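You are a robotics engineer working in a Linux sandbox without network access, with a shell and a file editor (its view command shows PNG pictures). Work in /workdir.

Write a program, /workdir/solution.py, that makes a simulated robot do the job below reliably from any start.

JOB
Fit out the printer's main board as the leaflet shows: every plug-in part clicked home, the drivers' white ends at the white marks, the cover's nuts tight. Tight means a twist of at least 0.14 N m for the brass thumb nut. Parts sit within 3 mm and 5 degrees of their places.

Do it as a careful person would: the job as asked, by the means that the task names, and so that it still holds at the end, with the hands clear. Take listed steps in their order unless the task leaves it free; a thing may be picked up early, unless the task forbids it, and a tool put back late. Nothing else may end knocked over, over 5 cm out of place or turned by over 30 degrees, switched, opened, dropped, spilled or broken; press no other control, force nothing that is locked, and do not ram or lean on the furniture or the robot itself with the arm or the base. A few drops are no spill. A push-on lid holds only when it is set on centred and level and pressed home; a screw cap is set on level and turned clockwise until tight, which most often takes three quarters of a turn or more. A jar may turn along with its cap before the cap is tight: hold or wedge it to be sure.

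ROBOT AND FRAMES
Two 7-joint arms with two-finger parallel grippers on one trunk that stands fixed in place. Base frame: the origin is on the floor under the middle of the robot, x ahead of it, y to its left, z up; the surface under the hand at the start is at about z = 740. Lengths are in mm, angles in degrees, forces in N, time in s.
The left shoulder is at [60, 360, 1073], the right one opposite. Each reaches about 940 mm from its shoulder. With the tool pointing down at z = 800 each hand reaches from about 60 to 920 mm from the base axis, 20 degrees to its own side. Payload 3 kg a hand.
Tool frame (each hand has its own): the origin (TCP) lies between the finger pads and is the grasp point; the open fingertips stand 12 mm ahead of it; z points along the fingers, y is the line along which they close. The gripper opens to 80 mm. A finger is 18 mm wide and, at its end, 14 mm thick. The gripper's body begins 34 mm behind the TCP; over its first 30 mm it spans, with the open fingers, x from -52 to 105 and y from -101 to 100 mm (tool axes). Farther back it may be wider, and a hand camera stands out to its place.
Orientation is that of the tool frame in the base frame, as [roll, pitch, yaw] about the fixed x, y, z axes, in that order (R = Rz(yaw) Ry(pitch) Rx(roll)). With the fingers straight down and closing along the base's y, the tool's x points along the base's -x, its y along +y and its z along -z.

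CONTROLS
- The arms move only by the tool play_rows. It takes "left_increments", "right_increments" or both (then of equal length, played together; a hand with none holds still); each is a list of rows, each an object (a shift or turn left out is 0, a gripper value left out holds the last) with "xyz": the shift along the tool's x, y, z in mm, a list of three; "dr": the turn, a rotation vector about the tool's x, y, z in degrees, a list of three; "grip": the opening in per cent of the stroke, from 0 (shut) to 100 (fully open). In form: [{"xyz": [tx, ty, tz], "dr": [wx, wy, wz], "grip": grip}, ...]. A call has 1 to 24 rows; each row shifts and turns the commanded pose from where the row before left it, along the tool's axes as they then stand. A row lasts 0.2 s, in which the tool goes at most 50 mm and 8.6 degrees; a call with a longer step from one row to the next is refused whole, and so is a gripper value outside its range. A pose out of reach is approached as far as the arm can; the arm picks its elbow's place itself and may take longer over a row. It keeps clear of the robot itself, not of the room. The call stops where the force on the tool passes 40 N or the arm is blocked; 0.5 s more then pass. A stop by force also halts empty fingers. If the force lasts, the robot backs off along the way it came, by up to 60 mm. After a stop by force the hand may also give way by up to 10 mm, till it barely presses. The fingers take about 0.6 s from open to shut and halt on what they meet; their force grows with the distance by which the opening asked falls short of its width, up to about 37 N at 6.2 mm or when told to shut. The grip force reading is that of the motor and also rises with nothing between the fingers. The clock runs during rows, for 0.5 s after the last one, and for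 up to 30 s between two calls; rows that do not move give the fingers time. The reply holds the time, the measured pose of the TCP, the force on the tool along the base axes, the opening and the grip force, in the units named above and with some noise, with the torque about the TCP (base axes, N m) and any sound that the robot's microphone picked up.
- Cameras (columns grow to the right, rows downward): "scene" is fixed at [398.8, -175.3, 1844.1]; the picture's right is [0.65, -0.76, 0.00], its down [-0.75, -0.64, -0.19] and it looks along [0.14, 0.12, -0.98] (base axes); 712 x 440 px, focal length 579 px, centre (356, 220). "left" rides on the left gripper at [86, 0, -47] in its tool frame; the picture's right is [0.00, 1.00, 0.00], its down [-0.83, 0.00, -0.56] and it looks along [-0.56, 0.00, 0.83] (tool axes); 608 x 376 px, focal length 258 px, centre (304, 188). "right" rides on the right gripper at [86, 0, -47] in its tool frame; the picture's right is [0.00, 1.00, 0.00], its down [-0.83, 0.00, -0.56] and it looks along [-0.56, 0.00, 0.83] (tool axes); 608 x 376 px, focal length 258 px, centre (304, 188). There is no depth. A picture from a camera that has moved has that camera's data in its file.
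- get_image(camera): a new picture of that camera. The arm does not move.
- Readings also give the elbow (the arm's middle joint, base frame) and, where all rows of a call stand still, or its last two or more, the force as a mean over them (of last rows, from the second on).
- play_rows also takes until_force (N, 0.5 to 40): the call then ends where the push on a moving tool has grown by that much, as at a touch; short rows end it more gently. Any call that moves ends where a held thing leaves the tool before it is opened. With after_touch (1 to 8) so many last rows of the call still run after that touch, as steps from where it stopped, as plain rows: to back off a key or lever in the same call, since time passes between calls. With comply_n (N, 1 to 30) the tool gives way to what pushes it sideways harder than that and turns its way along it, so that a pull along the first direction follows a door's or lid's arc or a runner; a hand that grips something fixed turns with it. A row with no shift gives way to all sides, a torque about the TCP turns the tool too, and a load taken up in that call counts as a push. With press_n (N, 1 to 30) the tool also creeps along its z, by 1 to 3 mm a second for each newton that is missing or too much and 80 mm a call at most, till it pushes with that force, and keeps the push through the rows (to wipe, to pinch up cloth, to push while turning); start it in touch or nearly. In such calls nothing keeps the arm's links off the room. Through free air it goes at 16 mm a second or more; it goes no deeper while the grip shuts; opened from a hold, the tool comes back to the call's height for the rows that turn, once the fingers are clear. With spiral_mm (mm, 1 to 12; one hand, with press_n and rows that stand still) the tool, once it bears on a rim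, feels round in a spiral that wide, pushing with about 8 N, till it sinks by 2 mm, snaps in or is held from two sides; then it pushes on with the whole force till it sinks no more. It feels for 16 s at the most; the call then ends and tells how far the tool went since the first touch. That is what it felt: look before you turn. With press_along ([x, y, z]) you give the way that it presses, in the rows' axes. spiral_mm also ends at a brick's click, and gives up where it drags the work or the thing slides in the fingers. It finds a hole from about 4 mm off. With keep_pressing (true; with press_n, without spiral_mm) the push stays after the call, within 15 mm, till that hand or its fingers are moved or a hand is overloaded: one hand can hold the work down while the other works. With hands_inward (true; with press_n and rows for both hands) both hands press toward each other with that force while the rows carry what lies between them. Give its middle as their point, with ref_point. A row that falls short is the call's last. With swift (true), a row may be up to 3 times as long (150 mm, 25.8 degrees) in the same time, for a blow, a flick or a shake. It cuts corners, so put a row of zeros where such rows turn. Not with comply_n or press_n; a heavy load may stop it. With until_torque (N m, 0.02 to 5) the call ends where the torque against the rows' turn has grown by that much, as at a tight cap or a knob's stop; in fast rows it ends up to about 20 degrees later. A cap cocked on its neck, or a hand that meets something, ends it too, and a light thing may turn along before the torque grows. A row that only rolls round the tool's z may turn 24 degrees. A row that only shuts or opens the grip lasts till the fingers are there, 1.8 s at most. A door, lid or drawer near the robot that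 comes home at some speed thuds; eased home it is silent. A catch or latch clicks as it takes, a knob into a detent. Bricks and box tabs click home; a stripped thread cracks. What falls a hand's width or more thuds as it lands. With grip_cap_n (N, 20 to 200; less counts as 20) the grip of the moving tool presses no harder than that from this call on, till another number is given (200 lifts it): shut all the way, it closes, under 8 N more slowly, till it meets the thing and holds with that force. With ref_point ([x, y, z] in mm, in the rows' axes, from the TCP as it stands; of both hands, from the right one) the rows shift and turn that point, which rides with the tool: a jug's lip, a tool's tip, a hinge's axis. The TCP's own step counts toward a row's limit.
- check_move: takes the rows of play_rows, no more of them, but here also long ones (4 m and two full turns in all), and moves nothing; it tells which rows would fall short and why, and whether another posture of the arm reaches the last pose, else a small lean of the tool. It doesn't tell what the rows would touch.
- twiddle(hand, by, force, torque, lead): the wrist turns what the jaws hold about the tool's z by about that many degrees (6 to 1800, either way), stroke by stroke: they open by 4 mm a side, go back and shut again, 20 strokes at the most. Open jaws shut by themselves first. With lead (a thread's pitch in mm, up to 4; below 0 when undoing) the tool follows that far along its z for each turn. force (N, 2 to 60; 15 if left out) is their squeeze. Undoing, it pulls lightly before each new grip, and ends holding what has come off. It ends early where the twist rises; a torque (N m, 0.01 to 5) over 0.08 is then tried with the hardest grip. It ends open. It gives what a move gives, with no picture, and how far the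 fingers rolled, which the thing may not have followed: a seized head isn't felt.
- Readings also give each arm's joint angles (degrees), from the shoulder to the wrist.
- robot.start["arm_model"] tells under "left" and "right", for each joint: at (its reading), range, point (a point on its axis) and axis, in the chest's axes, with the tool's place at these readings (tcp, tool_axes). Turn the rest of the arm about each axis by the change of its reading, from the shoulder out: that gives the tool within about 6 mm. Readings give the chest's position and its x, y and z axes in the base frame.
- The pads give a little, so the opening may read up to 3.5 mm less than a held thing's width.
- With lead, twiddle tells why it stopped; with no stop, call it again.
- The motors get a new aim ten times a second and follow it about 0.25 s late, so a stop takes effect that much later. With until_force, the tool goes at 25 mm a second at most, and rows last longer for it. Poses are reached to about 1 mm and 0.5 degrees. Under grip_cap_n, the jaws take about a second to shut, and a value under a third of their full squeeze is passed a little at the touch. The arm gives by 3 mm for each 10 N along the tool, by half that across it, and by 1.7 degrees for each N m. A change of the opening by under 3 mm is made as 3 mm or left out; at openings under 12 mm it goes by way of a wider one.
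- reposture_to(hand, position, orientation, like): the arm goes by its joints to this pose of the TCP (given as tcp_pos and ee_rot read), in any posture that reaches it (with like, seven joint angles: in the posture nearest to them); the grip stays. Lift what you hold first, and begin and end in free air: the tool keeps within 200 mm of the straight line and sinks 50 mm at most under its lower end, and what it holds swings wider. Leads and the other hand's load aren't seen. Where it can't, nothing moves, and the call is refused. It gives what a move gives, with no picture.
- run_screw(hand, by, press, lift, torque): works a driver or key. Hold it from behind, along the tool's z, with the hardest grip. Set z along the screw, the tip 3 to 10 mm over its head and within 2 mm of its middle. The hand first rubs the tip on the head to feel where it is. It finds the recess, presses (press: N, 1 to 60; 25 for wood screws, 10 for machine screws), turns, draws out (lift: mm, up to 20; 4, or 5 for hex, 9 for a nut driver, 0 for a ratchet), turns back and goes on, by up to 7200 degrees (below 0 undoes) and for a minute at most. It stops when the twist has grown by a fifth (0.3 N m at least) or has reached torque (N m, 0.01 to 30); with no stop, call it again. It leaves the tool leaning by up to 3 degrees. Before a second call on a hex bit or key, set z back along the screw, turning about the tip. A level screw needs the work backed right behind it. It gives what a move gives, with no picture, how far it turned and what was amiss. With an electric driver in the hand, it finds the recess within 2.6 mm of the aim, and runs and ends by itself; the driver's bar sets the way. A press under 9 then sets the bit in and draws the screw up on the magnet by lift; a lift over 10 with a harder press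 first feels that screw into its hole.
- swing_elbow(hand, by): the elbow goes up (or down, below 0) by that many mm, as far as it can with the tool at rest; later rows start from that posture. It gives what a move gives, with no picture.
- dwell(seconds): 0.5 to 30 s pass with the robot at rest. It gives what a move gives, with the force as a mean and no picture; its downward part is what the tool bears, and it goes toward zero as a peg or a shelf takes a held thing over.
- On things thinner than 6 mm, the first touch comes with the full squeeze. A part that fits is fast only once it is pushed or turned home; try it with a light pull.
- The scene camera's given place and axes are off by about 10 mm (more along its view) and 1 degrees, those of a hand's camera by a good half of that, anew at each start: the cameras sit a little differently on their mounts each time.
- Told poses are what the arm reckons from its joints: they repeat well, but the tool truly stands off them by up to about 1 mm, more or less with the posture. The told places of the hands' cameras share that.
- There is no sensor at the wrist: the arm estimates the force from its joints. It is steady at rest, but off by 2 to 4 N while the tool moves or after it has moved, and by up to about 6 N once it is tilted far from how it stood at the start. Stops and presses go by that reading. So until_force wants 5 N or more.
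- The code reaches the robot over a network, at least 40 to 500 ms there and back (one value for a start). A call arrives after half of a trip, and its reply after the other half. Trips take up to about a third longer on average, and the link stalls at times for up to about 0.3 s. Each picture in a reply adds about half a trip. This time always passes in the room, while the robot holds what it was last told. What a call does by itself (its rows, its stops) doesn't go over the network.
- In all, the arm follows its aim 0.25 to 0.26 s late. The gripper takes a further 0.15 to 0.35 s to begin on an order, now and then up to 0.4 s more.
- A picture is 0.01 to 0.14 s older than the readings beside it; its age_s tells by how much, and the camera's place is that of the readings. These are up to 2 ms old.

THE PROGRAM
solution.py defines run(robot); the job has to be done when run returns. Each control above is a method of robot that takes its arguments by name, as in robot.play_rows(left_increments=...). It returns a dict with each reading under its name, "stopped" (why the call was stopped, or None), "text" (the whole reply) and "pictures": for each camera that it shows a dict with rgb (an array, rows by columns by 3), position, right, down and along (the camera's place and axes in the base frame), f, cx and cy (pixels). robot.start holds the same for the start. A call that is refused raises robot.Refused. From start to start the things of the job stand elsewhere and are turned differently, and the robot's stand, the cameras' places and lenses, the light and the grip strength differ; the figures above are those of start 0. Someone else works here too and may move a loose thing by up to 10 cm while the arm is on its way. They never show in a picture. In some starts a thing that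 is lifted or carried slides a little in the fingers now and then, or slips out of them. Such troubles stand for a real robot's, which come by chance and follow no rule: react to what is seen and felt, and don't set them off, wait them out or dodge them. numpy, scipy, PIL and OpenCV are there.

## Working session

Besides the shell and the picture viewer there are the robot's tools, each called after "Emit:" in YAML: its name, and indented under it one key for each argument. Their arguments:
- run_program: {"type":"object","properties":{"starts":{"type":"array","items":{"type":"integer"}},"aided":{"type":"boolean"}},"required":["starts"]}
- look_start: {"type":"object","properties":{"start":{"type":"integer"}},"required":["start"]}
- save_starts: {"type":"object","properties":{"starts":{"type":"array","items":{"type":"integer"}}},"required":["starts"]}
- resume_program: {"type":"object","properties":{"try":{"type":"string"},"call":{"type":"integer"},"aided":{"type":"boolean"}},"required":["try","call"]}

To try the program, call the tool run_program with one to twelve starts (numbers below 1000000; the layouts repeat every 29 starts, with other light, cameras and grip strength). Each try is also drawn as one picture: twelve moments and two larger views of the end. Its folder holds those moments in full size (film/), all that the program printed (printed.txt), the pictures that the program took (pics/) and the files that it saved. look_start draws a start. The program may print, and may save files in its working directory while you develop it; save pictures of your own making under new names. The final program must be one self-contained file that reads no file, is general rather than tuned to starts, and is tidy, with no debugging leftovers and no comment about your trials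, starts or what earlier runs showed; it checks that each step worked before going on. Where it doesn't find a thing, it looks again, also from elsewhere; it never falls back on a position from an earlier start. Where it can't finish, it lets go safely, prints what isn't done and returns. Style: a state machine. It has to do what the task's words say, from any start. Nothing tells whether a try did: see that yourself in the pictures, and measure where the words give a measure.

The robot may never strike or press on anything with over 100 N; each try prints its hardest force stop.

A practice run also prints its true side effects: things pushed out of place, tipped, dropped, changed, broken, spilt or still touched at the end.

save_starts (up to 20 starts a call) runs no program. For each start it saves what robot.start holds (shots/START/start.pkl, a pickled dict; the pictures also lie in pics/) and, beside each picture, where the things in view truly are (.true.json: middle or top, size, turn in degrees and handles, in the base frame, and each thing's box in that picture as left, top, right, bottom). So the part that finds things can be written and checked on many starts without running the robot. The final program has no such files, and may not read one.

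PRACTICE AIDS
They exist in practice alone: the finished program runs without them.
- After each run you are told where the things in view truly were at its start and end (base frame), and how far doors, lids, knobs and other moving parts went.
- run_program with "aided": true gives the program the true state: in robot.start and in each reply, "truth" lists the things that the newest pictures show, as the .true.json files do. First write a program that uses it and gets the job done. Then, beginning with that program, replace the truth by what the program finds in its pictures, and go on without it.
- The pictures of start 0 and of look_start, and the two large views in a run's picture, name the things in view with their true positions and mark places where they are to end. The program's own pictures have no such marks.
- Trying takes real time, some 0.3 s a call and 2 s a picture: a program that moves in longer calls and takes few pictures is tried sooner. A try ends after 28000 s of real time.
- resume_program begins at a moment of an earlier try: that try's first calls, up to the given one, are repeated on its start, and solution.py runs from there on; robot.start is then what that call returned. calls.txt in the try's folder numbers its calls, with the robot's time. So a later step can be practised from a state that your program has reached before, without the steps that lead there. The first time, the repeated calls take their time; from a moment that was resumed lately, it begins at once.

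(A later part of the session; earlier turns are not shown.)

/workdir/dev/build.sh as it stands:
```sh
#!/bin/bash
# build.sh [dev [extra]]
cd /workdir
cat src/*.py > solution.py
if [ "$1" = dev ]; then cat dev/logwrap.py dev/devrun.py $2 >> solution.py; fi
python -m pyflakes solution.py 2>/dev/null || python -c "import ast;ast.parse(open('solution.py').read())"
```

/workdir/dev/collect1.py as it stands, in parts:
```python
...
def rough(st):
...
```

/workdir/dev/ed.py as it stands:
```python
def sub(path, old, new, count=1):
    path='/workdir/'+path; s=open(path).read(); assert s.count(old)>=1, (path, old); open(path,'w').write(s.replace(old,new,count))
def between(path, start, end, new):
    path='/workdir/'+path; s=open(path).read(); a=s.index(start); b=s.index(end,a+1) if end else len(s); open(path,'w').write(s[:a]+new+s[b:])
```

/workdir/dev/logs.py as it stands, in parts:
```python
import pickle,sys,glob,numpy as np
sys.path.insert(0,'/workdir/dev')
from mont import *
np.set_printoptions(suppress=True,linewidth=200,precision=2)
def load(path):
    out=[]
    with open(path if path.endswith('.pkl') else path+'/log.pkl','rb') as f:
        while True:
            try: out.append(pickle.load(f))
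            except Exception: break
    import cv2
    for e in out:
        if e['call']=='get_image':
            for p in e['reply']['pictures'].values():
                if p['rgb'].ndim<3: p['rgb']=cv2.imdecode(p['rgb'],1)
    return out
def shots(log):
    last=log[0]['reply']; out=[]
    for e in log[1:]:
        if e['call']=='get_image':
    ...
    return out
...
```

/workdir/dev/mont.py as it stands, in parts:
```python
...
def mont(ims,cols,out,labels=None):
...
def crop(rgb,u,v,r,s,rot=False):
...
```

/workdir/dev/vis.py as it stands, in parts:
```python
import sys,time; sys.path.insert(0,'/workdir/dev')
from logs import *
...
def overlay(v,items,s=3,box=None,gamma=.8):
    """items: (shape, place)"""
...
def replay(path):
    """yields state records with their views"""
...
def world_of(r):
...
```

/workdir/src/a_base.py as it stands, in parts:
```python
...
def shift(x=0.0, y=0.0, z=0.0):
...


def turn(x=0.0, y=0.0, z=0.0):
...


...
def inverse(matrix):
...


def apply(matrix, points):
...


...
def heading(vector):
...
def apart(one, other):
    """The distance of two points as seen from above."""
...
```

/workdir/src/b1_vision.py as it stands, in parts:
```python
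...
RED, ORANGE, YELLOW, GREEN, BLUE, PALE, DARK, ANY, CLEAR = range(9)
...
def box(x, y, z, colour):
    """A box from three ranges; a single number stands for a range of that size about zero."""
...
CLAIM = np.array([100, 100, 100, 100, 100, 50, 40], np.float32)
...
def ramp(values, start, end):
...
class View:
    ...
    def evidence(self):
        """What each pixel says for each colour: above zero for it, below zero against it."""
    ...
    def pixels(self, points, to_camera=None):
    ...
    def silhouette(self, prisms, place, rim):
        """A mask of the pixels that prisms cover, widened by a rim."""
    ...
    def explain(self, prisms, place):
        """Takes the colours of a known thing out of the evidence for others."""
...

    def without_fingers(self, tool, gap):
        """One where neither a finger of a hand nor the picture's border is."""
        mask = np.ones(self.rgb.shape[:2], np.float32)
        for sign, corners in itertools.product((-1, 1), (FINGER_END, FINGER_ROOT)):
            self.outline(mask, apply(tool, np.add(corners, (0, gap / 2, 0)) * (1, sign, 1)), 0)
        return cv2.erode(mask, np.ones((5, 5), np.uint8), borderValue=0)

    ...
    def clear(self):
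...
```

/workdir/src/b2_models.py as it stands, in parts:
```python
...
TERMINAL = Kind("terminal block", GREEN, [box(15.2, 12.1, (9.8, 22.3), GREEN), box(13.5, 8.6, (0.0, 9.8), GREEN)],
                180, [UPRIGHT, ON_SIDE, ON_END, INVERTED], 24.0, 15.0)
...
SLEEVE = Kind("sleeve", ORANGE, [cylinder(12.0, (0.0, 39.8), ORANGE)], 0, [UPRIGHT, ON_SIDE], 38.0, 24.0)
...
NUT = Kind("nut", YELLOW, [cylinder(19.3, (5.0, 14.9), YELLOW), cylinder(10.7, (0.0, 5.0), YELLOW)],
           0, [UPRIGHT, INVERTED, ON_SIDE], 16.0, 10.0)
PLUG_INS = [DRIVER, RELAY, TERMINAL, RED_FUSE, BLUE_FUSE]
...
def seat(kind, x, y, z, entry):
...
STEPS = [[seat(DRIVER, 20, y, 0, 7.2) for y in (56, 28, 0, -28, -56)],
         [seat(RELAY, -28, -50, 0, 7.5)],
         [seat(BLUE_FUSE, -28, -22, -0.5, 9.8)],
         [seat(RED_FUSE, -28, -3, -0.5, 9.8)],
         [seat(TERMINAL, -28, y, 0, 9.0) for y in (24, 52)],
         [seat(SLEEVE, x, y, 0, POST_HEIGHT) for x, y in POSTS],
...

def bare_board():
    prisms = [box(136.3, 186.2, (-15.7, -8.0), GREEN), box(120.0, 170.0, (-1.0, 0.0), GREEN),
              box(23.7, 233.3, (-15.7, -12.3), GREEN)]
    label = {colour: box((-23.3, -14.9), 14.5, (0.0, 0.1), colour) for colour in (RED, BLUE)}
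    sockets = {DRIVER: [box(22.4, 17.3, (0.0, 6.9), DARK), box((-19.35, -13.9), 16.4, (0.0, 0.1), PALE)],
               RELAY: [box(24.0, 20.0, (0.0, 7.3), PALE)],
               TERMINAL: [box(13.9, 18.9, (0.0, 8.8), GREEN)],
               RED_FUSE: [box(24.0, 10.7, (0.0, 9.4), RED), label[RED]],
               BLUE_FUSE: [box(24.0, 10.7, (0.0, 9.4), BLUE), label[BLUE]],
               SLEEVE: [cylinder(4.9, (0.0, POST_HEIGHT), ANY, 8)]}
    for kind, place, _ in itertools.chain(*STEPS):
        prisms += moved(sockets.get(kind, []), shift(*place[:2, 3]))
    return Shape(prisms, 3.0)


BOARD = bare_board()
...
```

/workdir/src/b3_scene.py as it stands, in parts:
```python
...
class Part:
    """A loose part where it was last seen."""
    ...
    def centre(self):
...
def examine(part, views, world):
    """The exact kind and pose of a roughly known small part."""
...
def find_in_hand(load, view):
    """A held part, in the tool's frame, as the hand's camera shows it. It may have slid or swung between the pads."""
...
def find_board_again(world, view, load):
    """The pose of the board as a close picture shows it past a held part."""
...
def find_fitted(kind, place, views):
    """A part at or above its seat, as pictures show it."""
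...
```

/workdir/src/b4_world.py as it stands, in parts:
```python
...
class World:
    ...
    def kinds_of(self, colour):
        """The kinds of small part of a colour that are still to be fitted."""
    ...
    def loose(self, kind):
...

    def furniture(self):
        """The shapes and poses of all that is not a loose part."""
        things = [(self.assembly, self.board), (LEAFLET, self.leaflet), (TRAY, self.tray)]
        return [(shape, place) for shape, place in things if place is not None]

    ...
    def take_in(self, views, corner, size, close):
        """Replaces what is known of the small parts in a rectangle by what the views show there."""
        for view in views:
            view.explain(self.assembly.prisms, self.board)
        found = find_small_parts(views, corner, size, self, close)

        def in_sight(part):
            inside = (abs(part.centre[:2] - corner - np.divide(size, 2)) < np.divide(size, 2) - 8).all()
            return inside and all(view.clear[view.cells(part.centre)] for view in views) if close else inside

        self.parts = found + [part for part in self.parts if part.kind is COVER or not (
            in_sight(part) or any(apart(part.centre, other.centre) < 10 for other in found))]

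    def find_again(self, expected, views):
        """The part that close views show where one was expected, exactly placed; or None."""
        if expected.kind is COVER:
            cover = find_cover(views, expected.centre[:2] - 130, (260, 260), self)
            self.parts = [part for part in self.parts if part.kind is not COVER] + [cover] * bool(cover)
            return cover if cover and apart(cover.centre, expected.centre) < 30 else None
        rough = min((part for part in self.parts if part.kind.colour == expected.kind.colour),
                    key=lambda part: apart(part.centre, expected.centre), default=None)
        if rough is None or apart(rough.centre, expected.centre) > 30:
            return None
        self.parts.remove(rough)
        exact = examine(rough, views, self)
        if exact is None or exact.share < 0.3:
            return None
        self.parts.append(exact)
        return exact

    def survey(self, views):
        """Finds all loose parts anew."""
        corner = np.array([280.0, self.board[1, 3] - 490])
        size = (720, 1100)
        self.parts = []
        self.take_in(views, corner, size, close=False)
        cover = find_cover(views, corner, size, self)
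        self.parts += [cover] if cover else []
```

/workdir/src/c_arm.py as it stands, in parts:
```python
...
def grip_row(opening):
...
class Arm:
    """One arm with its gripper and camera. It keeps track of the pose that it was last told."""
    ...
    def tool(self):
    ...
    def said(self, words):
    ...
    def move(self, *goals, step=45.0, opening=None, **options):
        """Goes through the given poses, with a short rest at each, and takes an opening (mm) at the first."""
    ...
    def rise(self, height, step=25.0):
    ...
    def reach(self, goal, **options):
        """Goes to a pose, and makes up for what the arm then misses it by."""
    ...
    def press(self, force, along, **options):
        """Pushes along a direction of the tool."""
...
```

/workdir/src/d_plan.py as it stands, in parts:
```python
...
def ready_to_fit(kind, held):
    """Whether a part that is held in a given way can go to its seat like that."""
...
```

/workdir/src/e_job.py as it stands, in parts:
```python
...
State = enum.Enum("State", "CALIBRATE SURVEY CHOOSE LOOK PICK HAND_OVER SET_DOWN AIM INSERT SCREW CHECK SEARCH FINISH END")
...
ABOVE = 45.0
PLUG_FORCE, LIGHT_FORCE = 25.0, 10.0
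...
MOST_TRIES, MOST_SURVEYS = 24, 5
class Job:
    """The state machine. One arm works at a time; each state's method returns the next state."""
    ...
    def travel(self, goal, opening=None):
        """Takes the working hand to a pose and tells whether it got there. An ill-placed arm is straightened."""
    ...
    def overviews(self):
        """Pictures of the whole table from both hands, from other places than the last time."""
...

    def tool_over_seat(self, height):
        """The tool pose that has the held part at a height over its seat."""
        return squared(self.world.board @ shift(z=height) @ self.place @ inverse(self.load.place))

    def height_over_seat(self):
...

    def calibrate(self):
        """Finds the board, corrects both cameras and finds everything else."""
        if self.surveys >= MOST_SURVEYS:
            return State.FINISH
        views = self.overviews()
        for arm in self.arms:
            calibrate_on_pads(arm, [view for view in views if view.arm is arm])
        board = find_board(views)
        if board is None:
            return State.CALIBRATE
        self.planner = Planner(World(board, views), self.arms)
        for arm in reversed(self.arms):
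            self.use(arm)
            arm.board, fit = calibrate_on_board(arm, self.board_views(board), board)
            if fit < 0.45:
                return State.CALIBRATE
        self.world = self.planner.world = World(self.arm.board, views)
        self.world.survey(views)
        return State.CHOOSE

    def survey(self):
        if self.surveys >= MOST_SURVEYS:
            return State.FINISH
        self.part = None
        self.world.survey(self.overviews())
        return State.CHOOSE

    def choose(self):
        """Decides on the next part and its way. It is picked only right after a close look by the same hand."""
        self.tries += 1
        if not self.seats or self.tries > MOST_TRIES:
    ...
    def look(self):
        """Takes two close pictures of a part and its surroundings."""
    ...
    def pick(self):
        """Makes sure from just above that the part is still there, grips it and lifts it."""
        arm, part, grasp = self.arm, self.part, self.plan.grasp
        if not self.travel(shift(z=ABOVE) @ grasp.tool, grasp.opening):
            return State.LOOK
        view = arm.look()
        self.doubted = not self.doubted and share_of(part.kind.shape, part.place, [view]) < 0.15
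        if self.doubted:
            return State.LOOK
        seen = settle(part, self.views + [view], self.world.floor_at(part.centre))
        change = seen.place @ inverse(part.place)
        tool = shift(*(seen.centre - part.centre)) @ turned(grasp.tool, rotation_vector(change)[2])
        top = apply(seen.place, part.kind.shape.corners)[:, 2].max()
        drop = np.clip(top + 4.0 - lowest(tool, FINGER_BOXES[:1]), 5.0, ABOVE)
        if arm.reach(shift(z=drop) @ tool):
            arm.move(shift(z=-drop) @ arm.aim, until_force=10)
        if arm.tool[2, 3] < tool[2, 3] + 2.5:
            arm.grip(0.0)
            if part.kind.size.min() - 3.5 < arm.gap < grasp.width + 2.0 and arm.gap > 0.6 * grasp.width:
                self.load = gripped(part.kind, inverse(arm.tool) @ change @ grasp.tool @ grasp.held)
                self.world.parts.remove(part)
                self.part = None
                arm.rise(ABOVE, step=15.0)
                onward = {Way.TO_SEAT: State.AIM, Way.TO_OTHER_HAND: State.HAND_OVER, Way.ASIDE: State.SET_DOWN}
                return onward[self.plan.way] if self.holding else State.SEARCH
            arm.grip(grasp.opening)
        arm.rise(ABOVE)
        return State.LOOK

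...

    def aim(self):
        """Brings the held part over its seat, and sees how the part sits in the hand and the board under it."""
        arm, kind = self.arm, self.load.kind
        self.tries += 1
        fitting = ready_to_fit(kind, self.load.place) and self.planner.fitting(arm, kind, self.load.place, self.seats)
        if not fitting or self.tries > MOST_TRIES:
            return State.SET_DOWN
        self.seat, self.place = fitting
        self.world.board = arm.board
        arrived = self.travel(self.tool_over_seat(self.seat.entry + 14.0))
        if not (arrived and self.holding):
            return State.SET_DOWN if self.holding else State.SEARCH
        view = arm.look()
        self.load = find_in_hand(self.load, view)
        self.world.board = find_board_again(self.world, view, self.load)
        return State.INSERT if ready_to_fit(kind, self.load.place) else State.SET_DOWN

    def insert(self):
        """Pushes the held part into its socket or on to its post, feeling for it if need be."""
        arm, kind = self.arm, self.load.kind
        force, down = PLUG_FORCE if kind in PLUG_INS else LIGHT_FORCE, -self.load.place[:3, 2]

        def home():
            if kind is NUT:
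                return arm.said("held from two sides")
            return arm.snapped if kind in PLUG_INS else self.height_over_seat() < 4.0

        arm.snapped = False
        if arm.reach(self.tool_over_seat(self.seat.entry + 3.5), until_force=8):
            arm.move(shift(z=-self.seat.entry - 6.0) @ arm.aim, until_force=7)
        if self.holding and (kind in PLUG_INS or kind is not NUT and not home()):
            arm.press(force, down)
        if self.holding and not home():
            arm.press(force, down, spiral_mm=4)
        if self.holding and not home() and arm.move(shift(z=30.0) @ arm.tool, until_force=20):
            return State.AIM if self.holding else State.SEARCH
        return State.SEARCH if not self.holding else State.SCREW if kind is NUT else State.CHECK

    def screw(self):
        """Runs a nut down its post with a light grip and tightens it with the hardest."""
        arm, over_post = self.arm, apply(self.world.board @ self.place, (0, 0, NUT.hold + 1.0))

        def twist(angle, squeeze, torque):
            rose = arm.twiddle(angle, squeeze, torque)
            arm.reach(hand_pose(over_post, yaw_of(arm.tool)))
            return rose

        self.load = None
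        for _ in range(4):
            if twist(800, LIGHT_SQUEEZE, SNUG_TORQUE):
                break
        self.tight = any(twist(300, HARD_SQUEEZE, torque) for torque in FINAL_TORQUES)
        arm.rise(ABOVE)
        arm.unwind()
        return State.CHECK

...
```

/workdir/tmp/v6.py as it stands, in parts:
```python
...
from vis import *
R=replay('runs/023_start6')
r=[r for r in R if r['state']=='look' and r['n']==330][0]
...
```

View /workdir/tmp/a.png

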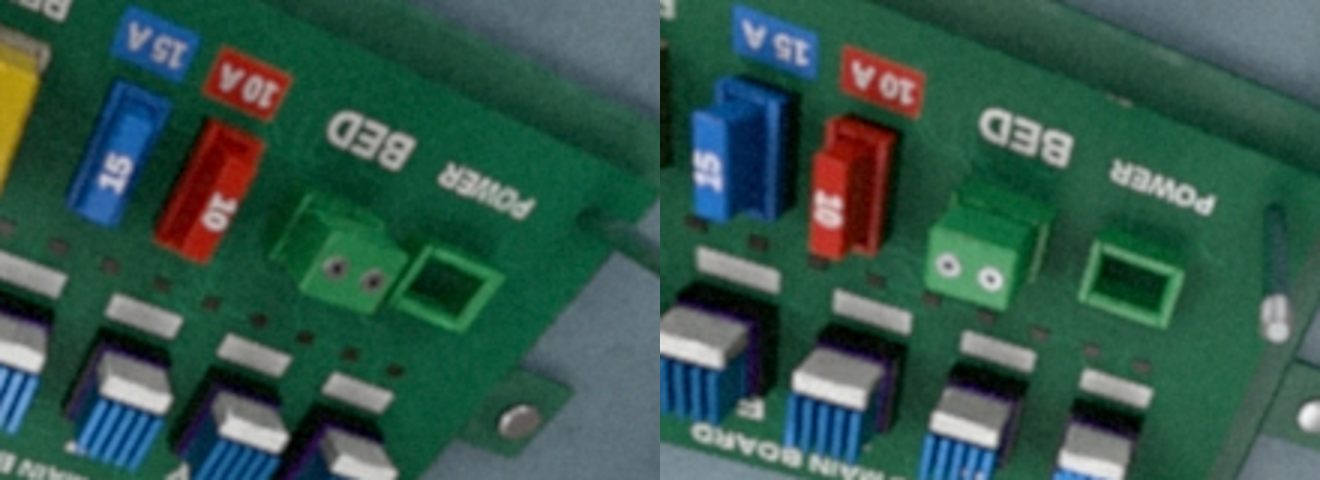

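```bash
cd /workdir && cat > tmp/lime.py <<'E'
import sys,glob,pickle; sys.path.insert(0,'/workdir/dev')
from vis import *
out=[]
for d in sorted(glob.glob('runs/023_start*')):
    R=replay(d)
    rs=[r for r in R if r['state']=='check' and r['load'] and r['load'].kind in (TERMINAL,SLEEVE)][1:4]
    for r in rs:
        w=world_of(r)
        for v in r['views'][:1]:
            sm=cv2.GaussianBlur(v.rgb,(0,0),0.8)
            ev=v.evidence[...,GREEN]>50
            term=[p for p in w.assembly.prisms if p.colour==GREEN and p.high>15]
            tm=cv2.erode(v.silhouette(term,w.board,0).astype('uint8'),np.ones((3,3)))>0
            oth=v.silhouette(w.assembly.prisms[3:],w.board,3)
            bm=v.silhouette(w.assembly.prisms[:3],w.board,0)&~oth&ev
            tm&=ev
            if tm.sum()<50: continue
            out.append((d,r['n'],sm[tm],sm[bm]))
            def f(c): return (c[:,0]-c[:,2])/(c[:,1]-np.minimum(c[:,0],c[:,2])+1)
            print(d[-7:],r['n'],'term',np.median(sm[tm],0).round(),np.percentile(f(sm[tm]),[10,50,90]).round(2),'board',np.median(sm[bm],0).round(),np.percentile(f(sm[bm]),[5,50,95]).round(2))
pickle.dump(out,open('tmp/lime.pkl','wb'))
E
python tmp/lime.py
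```

```text
start10 381 term [ 49. 156.  79.] [-0.32 -0.28 -0.21] board [35. 94. 60.] [-0.5  -0.41 -0.29]
start10 403 term [ 40. 103.  57.] [-0.34 -0.25 -0.21] board [24. 68. 42.] [-0.47 -0.42 -0.32]
start10 425 term [ 34. 120.  58.] [-0.31 -0.28 -0.23] board [12. 60. 33.] [-0.49 -0.42 -0.27]
start11 406 term [ 25. 103.  55.] [-0.4  -0.37 -0.33] board [17. 63. 43.] [-0.62 -0.53 -0.45]
start11 449 term [11. 67. 32.] [-0.39 -0.35 -0.29] board [ 6. 53. 33.] [-0.59 -0.54 -0.49]
start12 359 term [ 31. 108.  53.] [-0.32 -0.29 -0.17] board [26. 72. 46.] [-0.49 -0.41 -0.28]
start12 384 term [ 32. 119.  58.] [-0.32 -0.29 -0.23] board [11. 63. 35.] [-0.5  -0.44 -0.27]
start12 406 term [ 35. 102.  53.] [-0.34 -0.25 -0.21] board [28. 75. 47.] [-0.47 -0.41 -0.3 ]
start13 358 term [ 47. 144.  77.] [-0.35 -0.3  -0.25] board [36. 90. 61.] [-0.53 -0.45 -0.37]
start13 381 term [ 52. 131.  70.] [-0.31 -0.27 -0.22] board [22. 73. 44.] [-0.5  -0.44 -0.34]
start13 403 term [ 55. 124.  70.] [-0.35 -0.25 -0.18] board [43. 94. 63.] [-0.47 -0.4  -0.32]
_start4 386 term [ 37. 131.  66.] [-0.35 -0.3  -0.22] board [27. 79. 49.] [-0.5  -0.42 -0.29]
_start4 408 term [ 37. 137.  68.] [-0.36 -0.3  -0.25] board [16. 75. 44.] [-0.51 -0.46 -0.37]
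_start4 428 term [ 40. 125.  67.] [-0.37 -0.3  -0.23] board [35. 85. 55.] [-0.49 -0.42 -0.35]
_start5 351 term [ 28. 104.  55.] [-0.35 -0.34 -0.27] board [22. 67. 44.] [-0.54 -0.48 -0.4 ]
_start5 395 term [ 33. 102.  56.] [-0.38 -0.32 -0.3 ] board [26. 77. 51.] [-0.55 -0.5  -0.43]
_start7 389 term [ 56. 153.  81.] [-0.31 -0.26 -0.18] board [ 44. 101.  67.] [-0.48 -0.39 -0.29]
_start7 411 term [ 52. 129.  70.] [-0.35 -0.23 -0.19] board [39. 94. 61.] [-0.46 -0.4  -0.32]
_start8 325 term [ 34. 130.  69.] [-0.38 -0.36 -0.29] board [23. 78. 52.] [-0.58 -0.53 -0.46]
_start8 363 term [ 5. 71. 31.] [-0.39 -0.35 -0.28] board [10. 64. 39.] [-0.56 -0.53 -0.48]
_start9 341 term [ 27. 111.  56.] [-0.38 -0.35 -0.29] board [25. 74. 49.] [-0.54 -0.47 -0.35]
_start9 363 term [ 31. 100.  49.] [-0.34 -0.29 -0.21] board [12. 54. 32.] [-0.52 -0.45 -0.22]
_start9 384 term [31. 92. 48.] [-0.35 -0.28 -0.21] board [25. 71. 45.] [-0.5  -0.44 -0.37]
```

```bash
cd /workdir && cat > tmp/ins.py <<'E'
import sys,glob,pickle; sys.path.insert(0,'/workdir/dev')
from vis import *
import collections
H=collections.defaultdict(list)
for d in sorted(glob.glob('runs/023_start*')):
    R=replay(d)
    for r in R:
        if r['state']!='insert': continue
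        A=r['A']; k=r['load'].kind; seat=[s for st in STEPS for s in st if s.kind is k][0]
        g=[c for c in r['calls'] if 'press_n' not in c['args'] and c['args'].get('until_force') in (7,8)]
        A.reply=g[-1]['reply']
        h=(inverse(r['board'])@A.tool@r['load'].place)[2,3]-r['place'][2,3]
        H[k.name].append(round(h-seat.entry,1))
for k,v in H.items(): print(k,sorted(v))
E
python tmp/ins.py | sed 's/np.float64(\([^)]*\))/\1/g'; cat dev/ed.py; cat dev/exphead.py
```

```text
driver [-1.5, -1.3, -1.3, -1.3, -1.2, -1.2, -1.2, -1.0, -0.9, -0.8, -0.8, -0.7, -0.5, -0.5, -0.5, -0.4, -0.4, -0.4, -0.3, -0.3, -0.2, -0.1, 0.1, 0.1, 0.2, 0.3, 0.3, 0.3, 0.4, 0.5, 0.6, 0.6, 0.6, 0.7, 0.7, 0.8, 0.8, 0.9, 0.9, 0.9, 0.9, 1.0, 1.0, 1.0, 1.1, 1.2, 1.2, 1.5, 1.6, 1.7]
relay [-3.4, -3.2, -2.7, -2.5, -2.3, -2.3, -2.3, -1.5, 0.3, 0.9]
blue fuse [-4.3, -4.1, -3.2, -3.1, -3.0, -2.8, -2.4, -1.3, -1.0, -0.3]
red fuse [-4.9, -4.5, -4.0, -4.0, -3.5, -2.8, -2.2, -1.8, -0.2, -0.0]
terminal block [-8.9, -8.6, -8.3, -8.0, -8.0, -7.9, -7.8, -7.8, -7.6, -7.6, -7.5, -7.3, -1.9, -1.5, -1.5, -1.4, -1.1, -1.0, 13.6, 13.7, 13.7, 13.8, 13.9, 13.9, 14.6, 14.6, 14.6, 14.6, 14.7, 14.7]
sleeve [-51.0, -50.9, -50.9, -50.9, -50.9, -50.8, -50.8, -50.8, -50.7, -50.7, -50.7, -50.7, -50.7, -50.7, -50.7, -50.7, -50.7, -50.7, -50.6, -50.6, -50.6, -50.6, -50.5, -50.5, -50.4, -50.4, -50.4, -50.2, -50.0, -7.3, -7.2, -6.8, -6.7, -6.6, -0.5, 0.4]
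cover [-10.7, -10.7, -10.6, -10.5, -10.5, -10.5, -10.4, -10.3, -7.1]
nut [-2.5, -2.5, -2.3, -2.2, -2.2, -2.1, -2.1, -2.1, -2.1, -2.0, -2.0, -2.0, -2.0, -2.0, -2.0, -2.0, -2.0, -2.0, -2.0, -1.9, -1.9, -1.9, -1.8, -1.8, -1.8, -1.8, -1.8, -1.7, -1.6, -1.6, -1.5, -1.5, -1.5, -1.5, -1.3, -1.2, -1.2]
def sub(path, old, new, count=1):
    path='/workdir/'+path; s=open(path).read(); assert s.count(old)>=1, (path, old); open(path,'w').write(s.replace(old,new,count))
def between(path, start, end, new):
    path='/workdir/'+path; s=open(path).read(); a=s.index(start); b=s.index(end,a+1) if end else len(s); open(path,'w').write(s[:a]+new+s[b:])


def _text(r): return ' | '.join(l for l in r['text'].split('\n') if not l.startswith(('left_','right_','chest','t:')) and 'joints allow' not in l and 'stops so far' not in l and 'truth' not in l)[:200]
def _arm(robot, side):
    a = Arm.__new__(Arm); a.robot, a.side, a.outward = robot, side, 1.0 if side == 'left' else -1.0
    a.reply = robot.start; a.aim = a.tool; a.shoulder = np.array([60, 360 * a.outward, 1073.0]); a.snapped = False
    return a
def _show(a, tag):
    r, s = a.reply, a.side
    print(tag, 't', r['t'], r[s + '_tcp_pos'], r[s + '_ee_rot'], 'F', r[s + '_wrist_force'], 'T', r[s + '_torque'], 'g', a.gap, r[s + '_gripper_force'], np.round(r[s + '_joint angles']), _text(r))
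```

```bash
cd /workdir && cp -r src src_023 && cat > tmp/e1.py <<'E'
import sys; sys.path.insert(0,'/workdir/dev')
from ed import *
sub('src/b1_vision.py','''    def without_fingers(self, tool, gap):''','''    def tell_greens_apart(self, board):
        """Keeps of the green on the board only what is yellower than the board itself."""
        red, green, blue = cv2.split(cv2.GaussianBlur(self.rgb, (0, 0), 1.0))
        hue = (red - blue) / np.maximum(green - np.minimum(red, blue), 1.0)
        layer, mask = self.evidence[..., GREEN], self.silhouette(PLATES, board, 1)
        own = hue[mask & (layer > 0)]
        if len(own):
            layer[mask] = ((layer + CLAIM[GREEN]) * ramp(hue - np.median(own), 0.04, 0.11) - CLAIM[GREEN])[mask] * self.clear[mask]

    def without_fingers(self, tool, gap):''')
sub('src/b2_models.py','''def bare_board():
    prisms = [box(136.3, 186.2, (-15.7, -8.0), GREEN), box(120.0, 170.0, (-1.0, 0.0), GREEN),
              box(23.7, 233.3, (-15.7, -12.3), GREEN)]
''','''PLATES = [box(136.3, 186.2, (-15.7, -8.0), GREEN), box(120.0, 170.0, (-1.0, 0.0), GREEN),
          box(23.7, 233.3, (-15.7, -12.3), GREEN)]


def bare_board():
    prisms = list(PLATES)
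''')
sub('src/b4_world.py','''            view.explain(self.assembly.prisms, self.board)
''','''            view.tell_greens_apart(self.board)
            view.explain(self.assembly.prisms[len(PLATES):], self.board)
''')
sub('src/b4_world.py','''    def furniture(self):''','''    def seat_under(self, part, seats):
        """The seat that a part has sunk into, and the part's pose on the board once it is home; or None."""
        for seat in seats:
            offset = inverse(self.board @ seat.place) @ part.place
            angle, period = heading(offset[:3, 0]), part.kind.period
            spin = period * round(angle / period) if period else angle
            if (seat.kind is part.kind and np.hypot(*offset[:2, 3]) < 3.0 and offset[2, 3] < seat.entry + 1.0
                    and offset[2, 2] > 0.99 and abs(angle - spin) < 8.0):
                return seat, seat.place @ turn(z=spin)
        return None

    def furniture(self):''')
sub('src/e_job.py','''                self.part = None
                arm.rise(ABOVE, step=15.0)
''','''                self.part, sunk = None, self.world.seat_under(seen, self.seats)
                if sunk:
                    self.seat, self.place = sunk
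                    return State.INSERT
                arm.rise(ABOVE, step=15.0)
''')
between('src/e_job.py','''    def aim(self):''','''    def screw(self):''','''    def aim(self):
        """Brings the held part over its seat, sees how it sits in the hand and lowers it till it touches."""
        arm, kind = self.arm, self.load.kind
        self.tries += 1
        fitting = ready_to_fit(kind, self.load.place) and self.planner.fitting(arm, kind, self.load.place, self.seats)
        if not fitting or self.tries > MOST_TRIES:
            return State.SET_DOWN
        self.seat, self.place = fitting
        self.world.board = arm.board
        arrived = self.travel(self.tool_over_seat(self.seat.entry + 14.0))
        if not (arrived and self.holding):
            return State.SET_DOWN if self.holding else State.SEARCH
        view = arm.look()
        self.load = find_in_hand(self.load, view)
        self.world.board = find_board_again(self.world, view, self.load)
        if not ready_to_fit(kind, self.load.place):
            return State.SET_DOWN
        if arm.reach(self.tool_over_seat(self.seat.entry + 3.5), until_force=8):
            arm.move(shift(z=-self.seat.entry - 6.0) @ arm.aim, until_force=7)
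        if self.holding and self.height_over_seat() > self.seat.entry + 4.0:
            self.world.parts.append(Part(kind, self.world.board @ self.place))
            return State.SET_DOWN
        return State.INSERT if self.holding else State.SEARCH

    def insert(self):
        """Pushes the held part into its socket or on to its post, feeling for it if need be."""
        arm, kind = self.arm, self.load.kind
        force, down = PLUG_FORCE if kind in PLUG_INS else LIGHT_FORCE, -self.load.place[:3, 2]

        def home():
            if kind is NUT:
                return arm.said("held from two sides")
            return arm.snapped if kind in PLUG_INS else self.height_over_seat() < 4.0

        if kind in PLUG_INS or kind is not NUT and not home():
            arm.press(force, down)
        if self.holding and not home():
            arm.press(force, down, spiral_mm=4)
        if self.holding and not home() and arm.move(shift(z=30.0) @ arm.tool, until_force=20):
            return State.AIM if self.holding else State.SEARCH
        return State.SEARCH if not self.holding else State.SCREW if kind is NUT else State.CHECK

''')
sub('src/e_job.py','''        view = arm.look()
        self.load = find_in_hand''','''        view, arm.snapped = arm.look(), False
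        self.load = find_in_hand''')
sub('src/e_job.py','''        view = arm.look()
        self.doubted =''','''        view, arm.snapped = arm.look(), False
        self.doubted =''')
E
python tmp/e1.py
cat > dev/drops.py <<'E'


# ======== development only: lets go of parts on the way, to practise the recovery ========
_DROP = {'driver': .3, 'relay': .5, 'blue fuse': .5, 'red fuse': .5, 'terminal block': .5, 'sleeve': .35, 'cover': .75, 'nut': .35}
_run0 = run
def run(robot):
    rng = np.random.default_rng(int(abs(robot.start['left_tcp_pos'][0]) * 1000 + abs(robot.start['right_tcp_pos'][1]) * 77 + robot.start['pictures']['left']['f'] * 1000))
    S = {'armed': False, 'count': {}}
    aim0, play0 = Job.aim, Arm.play
    def aim(self):
        k = self.load.kind.name; key = (k, len(self.seats))
        S['armed'] = rng.random() < _DROP.get(k, 0) and S['count'].get(key, 0) < 2
        if S['armed']: S['count'][key] = S['count'].get(key, 0) + 1
        r = aim0(self); S['armed'] = False
        return r
    def play(self, rows, **options):
        if not (S['armed'] and len(rows) >= 4 and not options): return play0(self, rows, **options)
        S['armed'] = False
        n = len(rows); k = int(rng.integers(max(0, n - 7), n)) if rng.random() < .85 else int(rng.integers(0, n))
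        rows = [dict(r) for r in rows[:k + 2]]; rows[k].update(grip_row(self.gap + 8))
        play0(self, rows); play0(self, [{}]); play0(self, [grip_row(0)])
        if self.gap < 2.5: self.reply = dict(self.reply, text=self.reply['text'] + '\nthe held thing left the tool', stopped='lost')
        self.aim = self.tool
        return False
    Job.aim, Arm.play = aim, play
    _run0(robot)
E
dev/build.sh dev dev/drops.py
cat > tmp/lime2.py <<'E'
import sys,glob,pickle; sys.path.insert(0,'/workdir/dev')
from vis import *
for d in sorted(glob.glob('runs/023_start*')):
    R=replay(d)
    for i,r in enumerate(R):
        if r['state'] not in('look','survey','calibrate'): continue
        w=world_of(r if r['state']!='calibrate' else R[i+1])
        if not w.kinds_of(GREEN): continue
        if r['state']=='look':
            if apart(r['part'].centre,w.board[:3,3])>210: continue
            w.parts=[]; w.take_in(r['views'],r['part'].centre[:2]-130,(260,260),True)
        else: w.survey(r['views'][:8])
        on=[p for p in w.parts if (abs(apply(inverse(w.board),p.centre)[:2])<(80,125)).all()]
        if on: print(d[-7:],r['n'],r['state'],[(p.kind.name,p.centre.round(),round(p.share,2)) for p in on])
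E
python tmp/lime2.py
```

```text
start10 0 calibrate [('terminal block', array([641., -88., 763.]), np.float64(0.36)), ('terminal block', array([ 642., -115.,  763.]), np.float64(0.36)), ('terminal block', array([ 641., -146.,  772.]), np.float64(0.31)), ('terminal block', array([ 642., -174.,  772.]), np.float64(0.31))]
start13 0 calibrate [('terminal block', array([ 555., -121.,  756.]), np.float64(0.93)), ('blue fuse', array([710., -38., 745.]), np.float64(0.68)), ('terminal block', array([602., -70., 772.]), np.float64(0.32))]
start13 119 look [('terminal block', array([ 555., -122.,  756.]), np.float64(0.89))]
start13 190 look [('terminal block', array([ 556., -122.,  756.]), np.float64(0.83))]
start13 230 look [('terminal block', array([ 556., -123.,  756.]), np.float64(0.96))]
start13 305 look [('terminal block', array([ 555., -122.,  756.]), np.float64(0.89))]
start13 327 look [('terminal block', array([ 556., -122.,  756.]), np.float64(0.89))]
_start6 152 look [('driver', array([ 652., -199.,  774.]), np.float64(0.76))]
_start6 334 survey [('terminal block', array([ 550., -257.,  756.]), np.float64(0.93))]
_start6 356 look [('terminal block', array([ 614., -133.,  762.]), np.float64(0.39))]
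_start6 368 look [('terminal block', array([ 609., -146.,  772.]), np.float64(0.43))]
_start7 0 calibrate [('sleeve', array([672., -13., 746.]), np.float64(0.97)), ('terminal block', array([ 642., -119.,  772.]), np.float64(0.51)), ('terminal block', array([643., -91., 772.]), np.float64(0.41)), ('terminal block', array([ 643., -172.,  772.]), np.float64(0.38))]
_start7 235 look [('sleeve', array([672., -13., 745.]), np.float64(1.0))]
_start9 0 calibrate [('relay', array([ 559., -144.,  757.]), np.float64(0.93))]
_start9 134 look [('relay', array([ 560., -145.,  757.]), np.float64(0.94)), ('terminal block', array([598.,  72., 768.]), np.float64(0.35))]
_start9 171 look [('relay', array([ 559., -145.,  756.]), np.float64(0.93))]
_start9 196 look [('relay', array([ 559., -145.,  757.]), np.float64(0.98))]
```

```bash
cd /workdir && cat > tmp/lime3.py <<'E'
import sys,glob,pickle; sys.path.insert(0,'/workdir/dev')
from vis import *
ims=[]
for d,n,idx in (('023_start6',330,(0,1)),('023_start7',0,(6,7)),('023_start9',134,(0,1))):
    R=replay('runs/'+d); i,r=[(i,r) for i,r in enumerate(R) if r['n']==n and r['state'] in('look','calibrate')][0]
    w=world_of(r if n else R[i+1])
    for k in idx:
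        v=r['views'][k]; v.tell_greens_apart(w.board); v.explain(w.assembly.prisms[3:],w.board)
        px=v.pixels(apply(w.board,(0,20,0))).astype(int); h=(110 if n else 70); box=[px[0]-h,px[1]-h*2//3,px[0]+h,px[1]+h*2//3]
        e=(v.evidence[...,GREEN].astype(int)+100).astype('uint8')
        ims+=[overlay(v,[],1,box).resize((330,220),Image.BICUBIC),Image.fromarray(e).convert('RGB').crop(box).resize((330,220))]
mont(ims,4,'tmp/a.png')
E
python tmp/lime3.py
```

```text
(no output)
```

View /workdir/tmp/a.png

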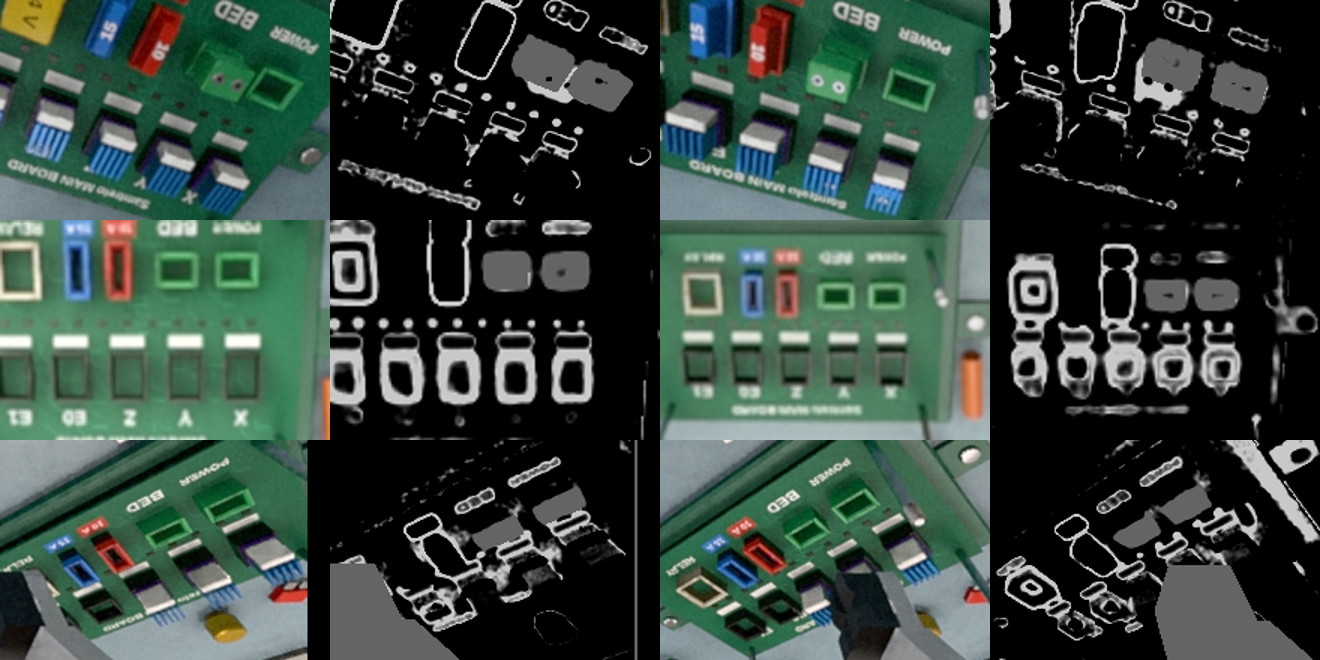

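```bash
cd /workdir && cat > tmp/e2.py <<'E'
import sys; sys.path.insert(0,'/workdir/dev')
from ed import *
between('src/b1_vision.py','''    def tell_greens_apart(self, board):''','''    def without_fingers(''','''    def tell_greens_apart(self, board):
        """Keeps of the green on the board only what is yellower than the board itself."""
        layer, mask = self.evidence[..., GREEN], self.silhouette(PLATES, board, 1)
        chroma = np.diff(cv2.GaussianBlur(self.rgb, (0, 0), 1.0)[mask][:, [0, 2, 1]])
        if (layer[mask] > 0).any():
            own = np.median(chroma[layer[mask] > 0], 0)
            yellower = ramp(chroma @ (-own[1], own[0]) / (own @ own), 0.13, 0.33)
            layer[mask] = ((layer[mask] + CLAIM[GREEN]) * yellower - CLAIM[GREEN]) * self.clear[mask]

''')
E
python tmp/e2.py; python tmp/lime3.py; python tmp/lime2.py
cat > tmp/seat.py <<'E'
import sys,glob,pickle; sys.path.insert(0,'/workdir/dev')
from vis import *
res=[]
for d in sorted(glob.glob('runs/023_start*')):
    R=replay(d)
    for i,r in enumerate(R):
        if r['state']!='look' or len(r['views'])<2: continue
        w=world_of(r)
        if not w.kinds_of(GREEN) and sum(map(len,w.steps))<6: continue
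        seats=[s for st in STEPS[2:5] for s in st if (abs(apply(w.board,s.place[:3,3])[:2]-r['part'].centre[:2])<110).all()]
        if not seats: continue
        for v in r['views']: v.tell_greens_apart(w.board); v.explain(BOARD.prisms[3:],w.board)
        for s in seats:
            full=not any(s is o for st in w.steps for o in st)
            p=find_fitted(s.kind,w.board@s.place,r['views'])
            res.append((full,s.kind.name,round(p.share,2),round(p.fit,2),d[-7:],r['n'],round(apart(p.centre,r['part'].centre))))
for full in(True,False):
    X=[x for x in res if x[0]==full]; print(full,len(X))
    for x in sorted(X,key=lambda x:(x[2]+x[3])*(1 if full else -1))[:12]: print('  ',*x[1:])
E
python tmp/seat.py
```

```text
start13 0 calibrate [('terminal block', array([ 555., -121.,  756.]), np.float64(0.93)), ('blue fuse', array([710., -38., 745.]), np.float64(0.68))]
start13 119 look [('terminal block', array([ 555., -122.,  756.]), np.float64(0.9))]
start13 190 look [('terminal block', array([ 556., -122.,  756.]), np.float64(0.88))]
start13 230 look [('terminal block', array([ 556., -123.,  756.]), np.float64(0.96))]
start13 305 look [('terminal block', array([ 555., -122.,  756.]), np.float64(0.89))]
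start13 327 look [('terminal block', array([ 556., -122.,  756.]), np.float64(0.89))]
_start6 152 look [('driver', array([ 652., -199.,  774.]), np.float64(0.76))]
_start6 356 look [('terminal block', array([ 610., -139.,  766.]), np.float64(0.41))]
_start6 368 look [('terminal block', array([ 607., -146.,  772.]), np.float64(0.41))]
_start7 0 calibrate [('sleeve', array([672., -13., 746.]), np.float64(0.97))]
_start7 235 look [('sleeve', array([672., -13., 745.]), np.float64(1.0))]
_start9 0 calibrate [('relay', array([ 559., -144.,  757.]), np.float64(0.93))]
_start9 134 look [('relay', array([ 560., -145.,  757.]), np.float64(0.94))]
_start9 171 look [('relay', array([ 559., -145.,  756.]), np.float64(0.93))]
_start9 196 look [('relay', array([ 559., -145.,  757.]), np.float64(0.98))]
True 28
   terminal block 0.0 0.0 _start7 483 109
   terminal block 0.0 0.0 _start7 483 90
   blue fuse 0.0 0.29 _start6 330 47
   terminal block -0.17 0.48 _start4 351 81
   terminal block -0.07 0.39 start12 387 131
   blue fuse 0.09 0.23 _start6 356 84
   terminal block -0.23 0.55 start12 387 110
   red fuse -0.05 0.43 _start6 330 27
   red fuse 0.05 0.37 start11 432 101
   blue fuse 0.09 0.36 _start6 317 82
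   red fuse -0.06 0.51 _start4 351 72
   red fuse 0.05 0.41 _start6 317 79
False 37
   terminal block 0.15 0.37 _start6 330 1
   terminal block -0.28 0.43 start13 144 125
   terminal block -0.23 0.35 _start6 152 71
   blue fuse -0.38 0.46 start12 122 59
   blue fuse -0.35 0.43 _start5 167 82
   terminal block -0.21 0.27 _start5 167 103
   terminal block -0.34 0.39 start12 286 113
   blue fuse -0.31 0.34 _start6 152 48
   terminal block -0.2 0.23 _start6 189 122
   terminal block -0.3 0.31 _start6 152 93
   blue fuse -0.31 0.32 _start6 189 99
   blue fuse 0.0 0.0 start13 211 108
```

View /workdir/tmp/a.png

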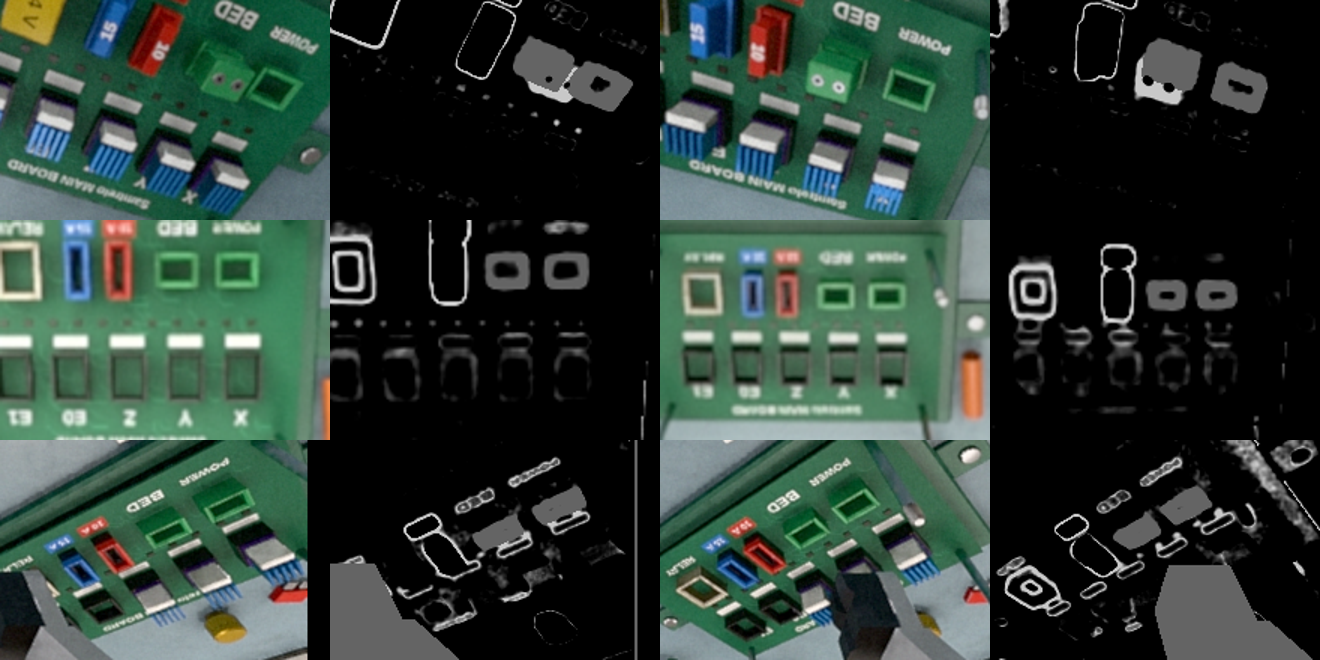

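```bash
cd /workdir && cat > tmp/e3.py <<'E'
import sys; sys.path.insert(0,'/workdir/dev')
from ed import *
between('src/b4_world.py','''        rough = min((part for part in self.parts if part.kind.colour''','''    def survey(self''','''        rough = min((part for part in self.parts if part.kind.colour == expected.kind.colour),
                    key=lambda part: apart(part.centre, expected.centre), default=None)
        exact = None
        if rough and apart(rough.centre, expected.centre) < 30:
            self.parts.remove(rough)
            exact = examine(rough, views, self)
        if exact and exact.share < 0.3:
            exact = None
        sunk = None if expected.fit else self.find_sunk(expected, views)
        if sunk and (not exact or exact.share < 0.6 and apart(exact.centre, sunk.centre) < 15):
            exact = sunk
        self.parts += [exact] if exact else []
        return exact

    def find_sunk(self, expected, views):
        """A part that may stand in an empty socket near where it was expected, though of the same colour; or None."""
        for seat in itertools.chain(*self.steps):
            if seat.kind is expected.kind and apart((self.board @ seat.place)[:3, 3], expected.centre) < 14:
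                part = find_fitted(seat.kind, self.board @ seat.place, views)
                return part if part.share > -0.15 and part.fit > 0.25 else None
        return None

''')
sub('src/e_job.py','''        self.world.survey(self.overviews())
        return State.CHOOSE
''','''        self.world.survey(self.overviews())
        seat = self.seats[self.surveys % len(self.seats)]
        if len(self.world.loose(seat.kind)) < len(self.seats):
            self.suspect(seat)
        return State.CHOOSE
''')
sub('src/e_job.py','''            self.world.parts.append(Part(kind, self.world.board @ self.place))
''','''            self.suspect(self.seat)
''')
sub('src/e_job.py','''    def tool_over_seat(self, height):''','''    def suspect(self, seat):
        """Notes that a part may have fallen into a seat, so that it gets a close look."""
        self.world.parts.append(Part(seat.kind, self.world.board @ seat.place))

    def tool_over_seat(self, height):''')
E
python tmp/e3.py; dev/build.sh dev dev/drops.py
```

```text
(no output)
```

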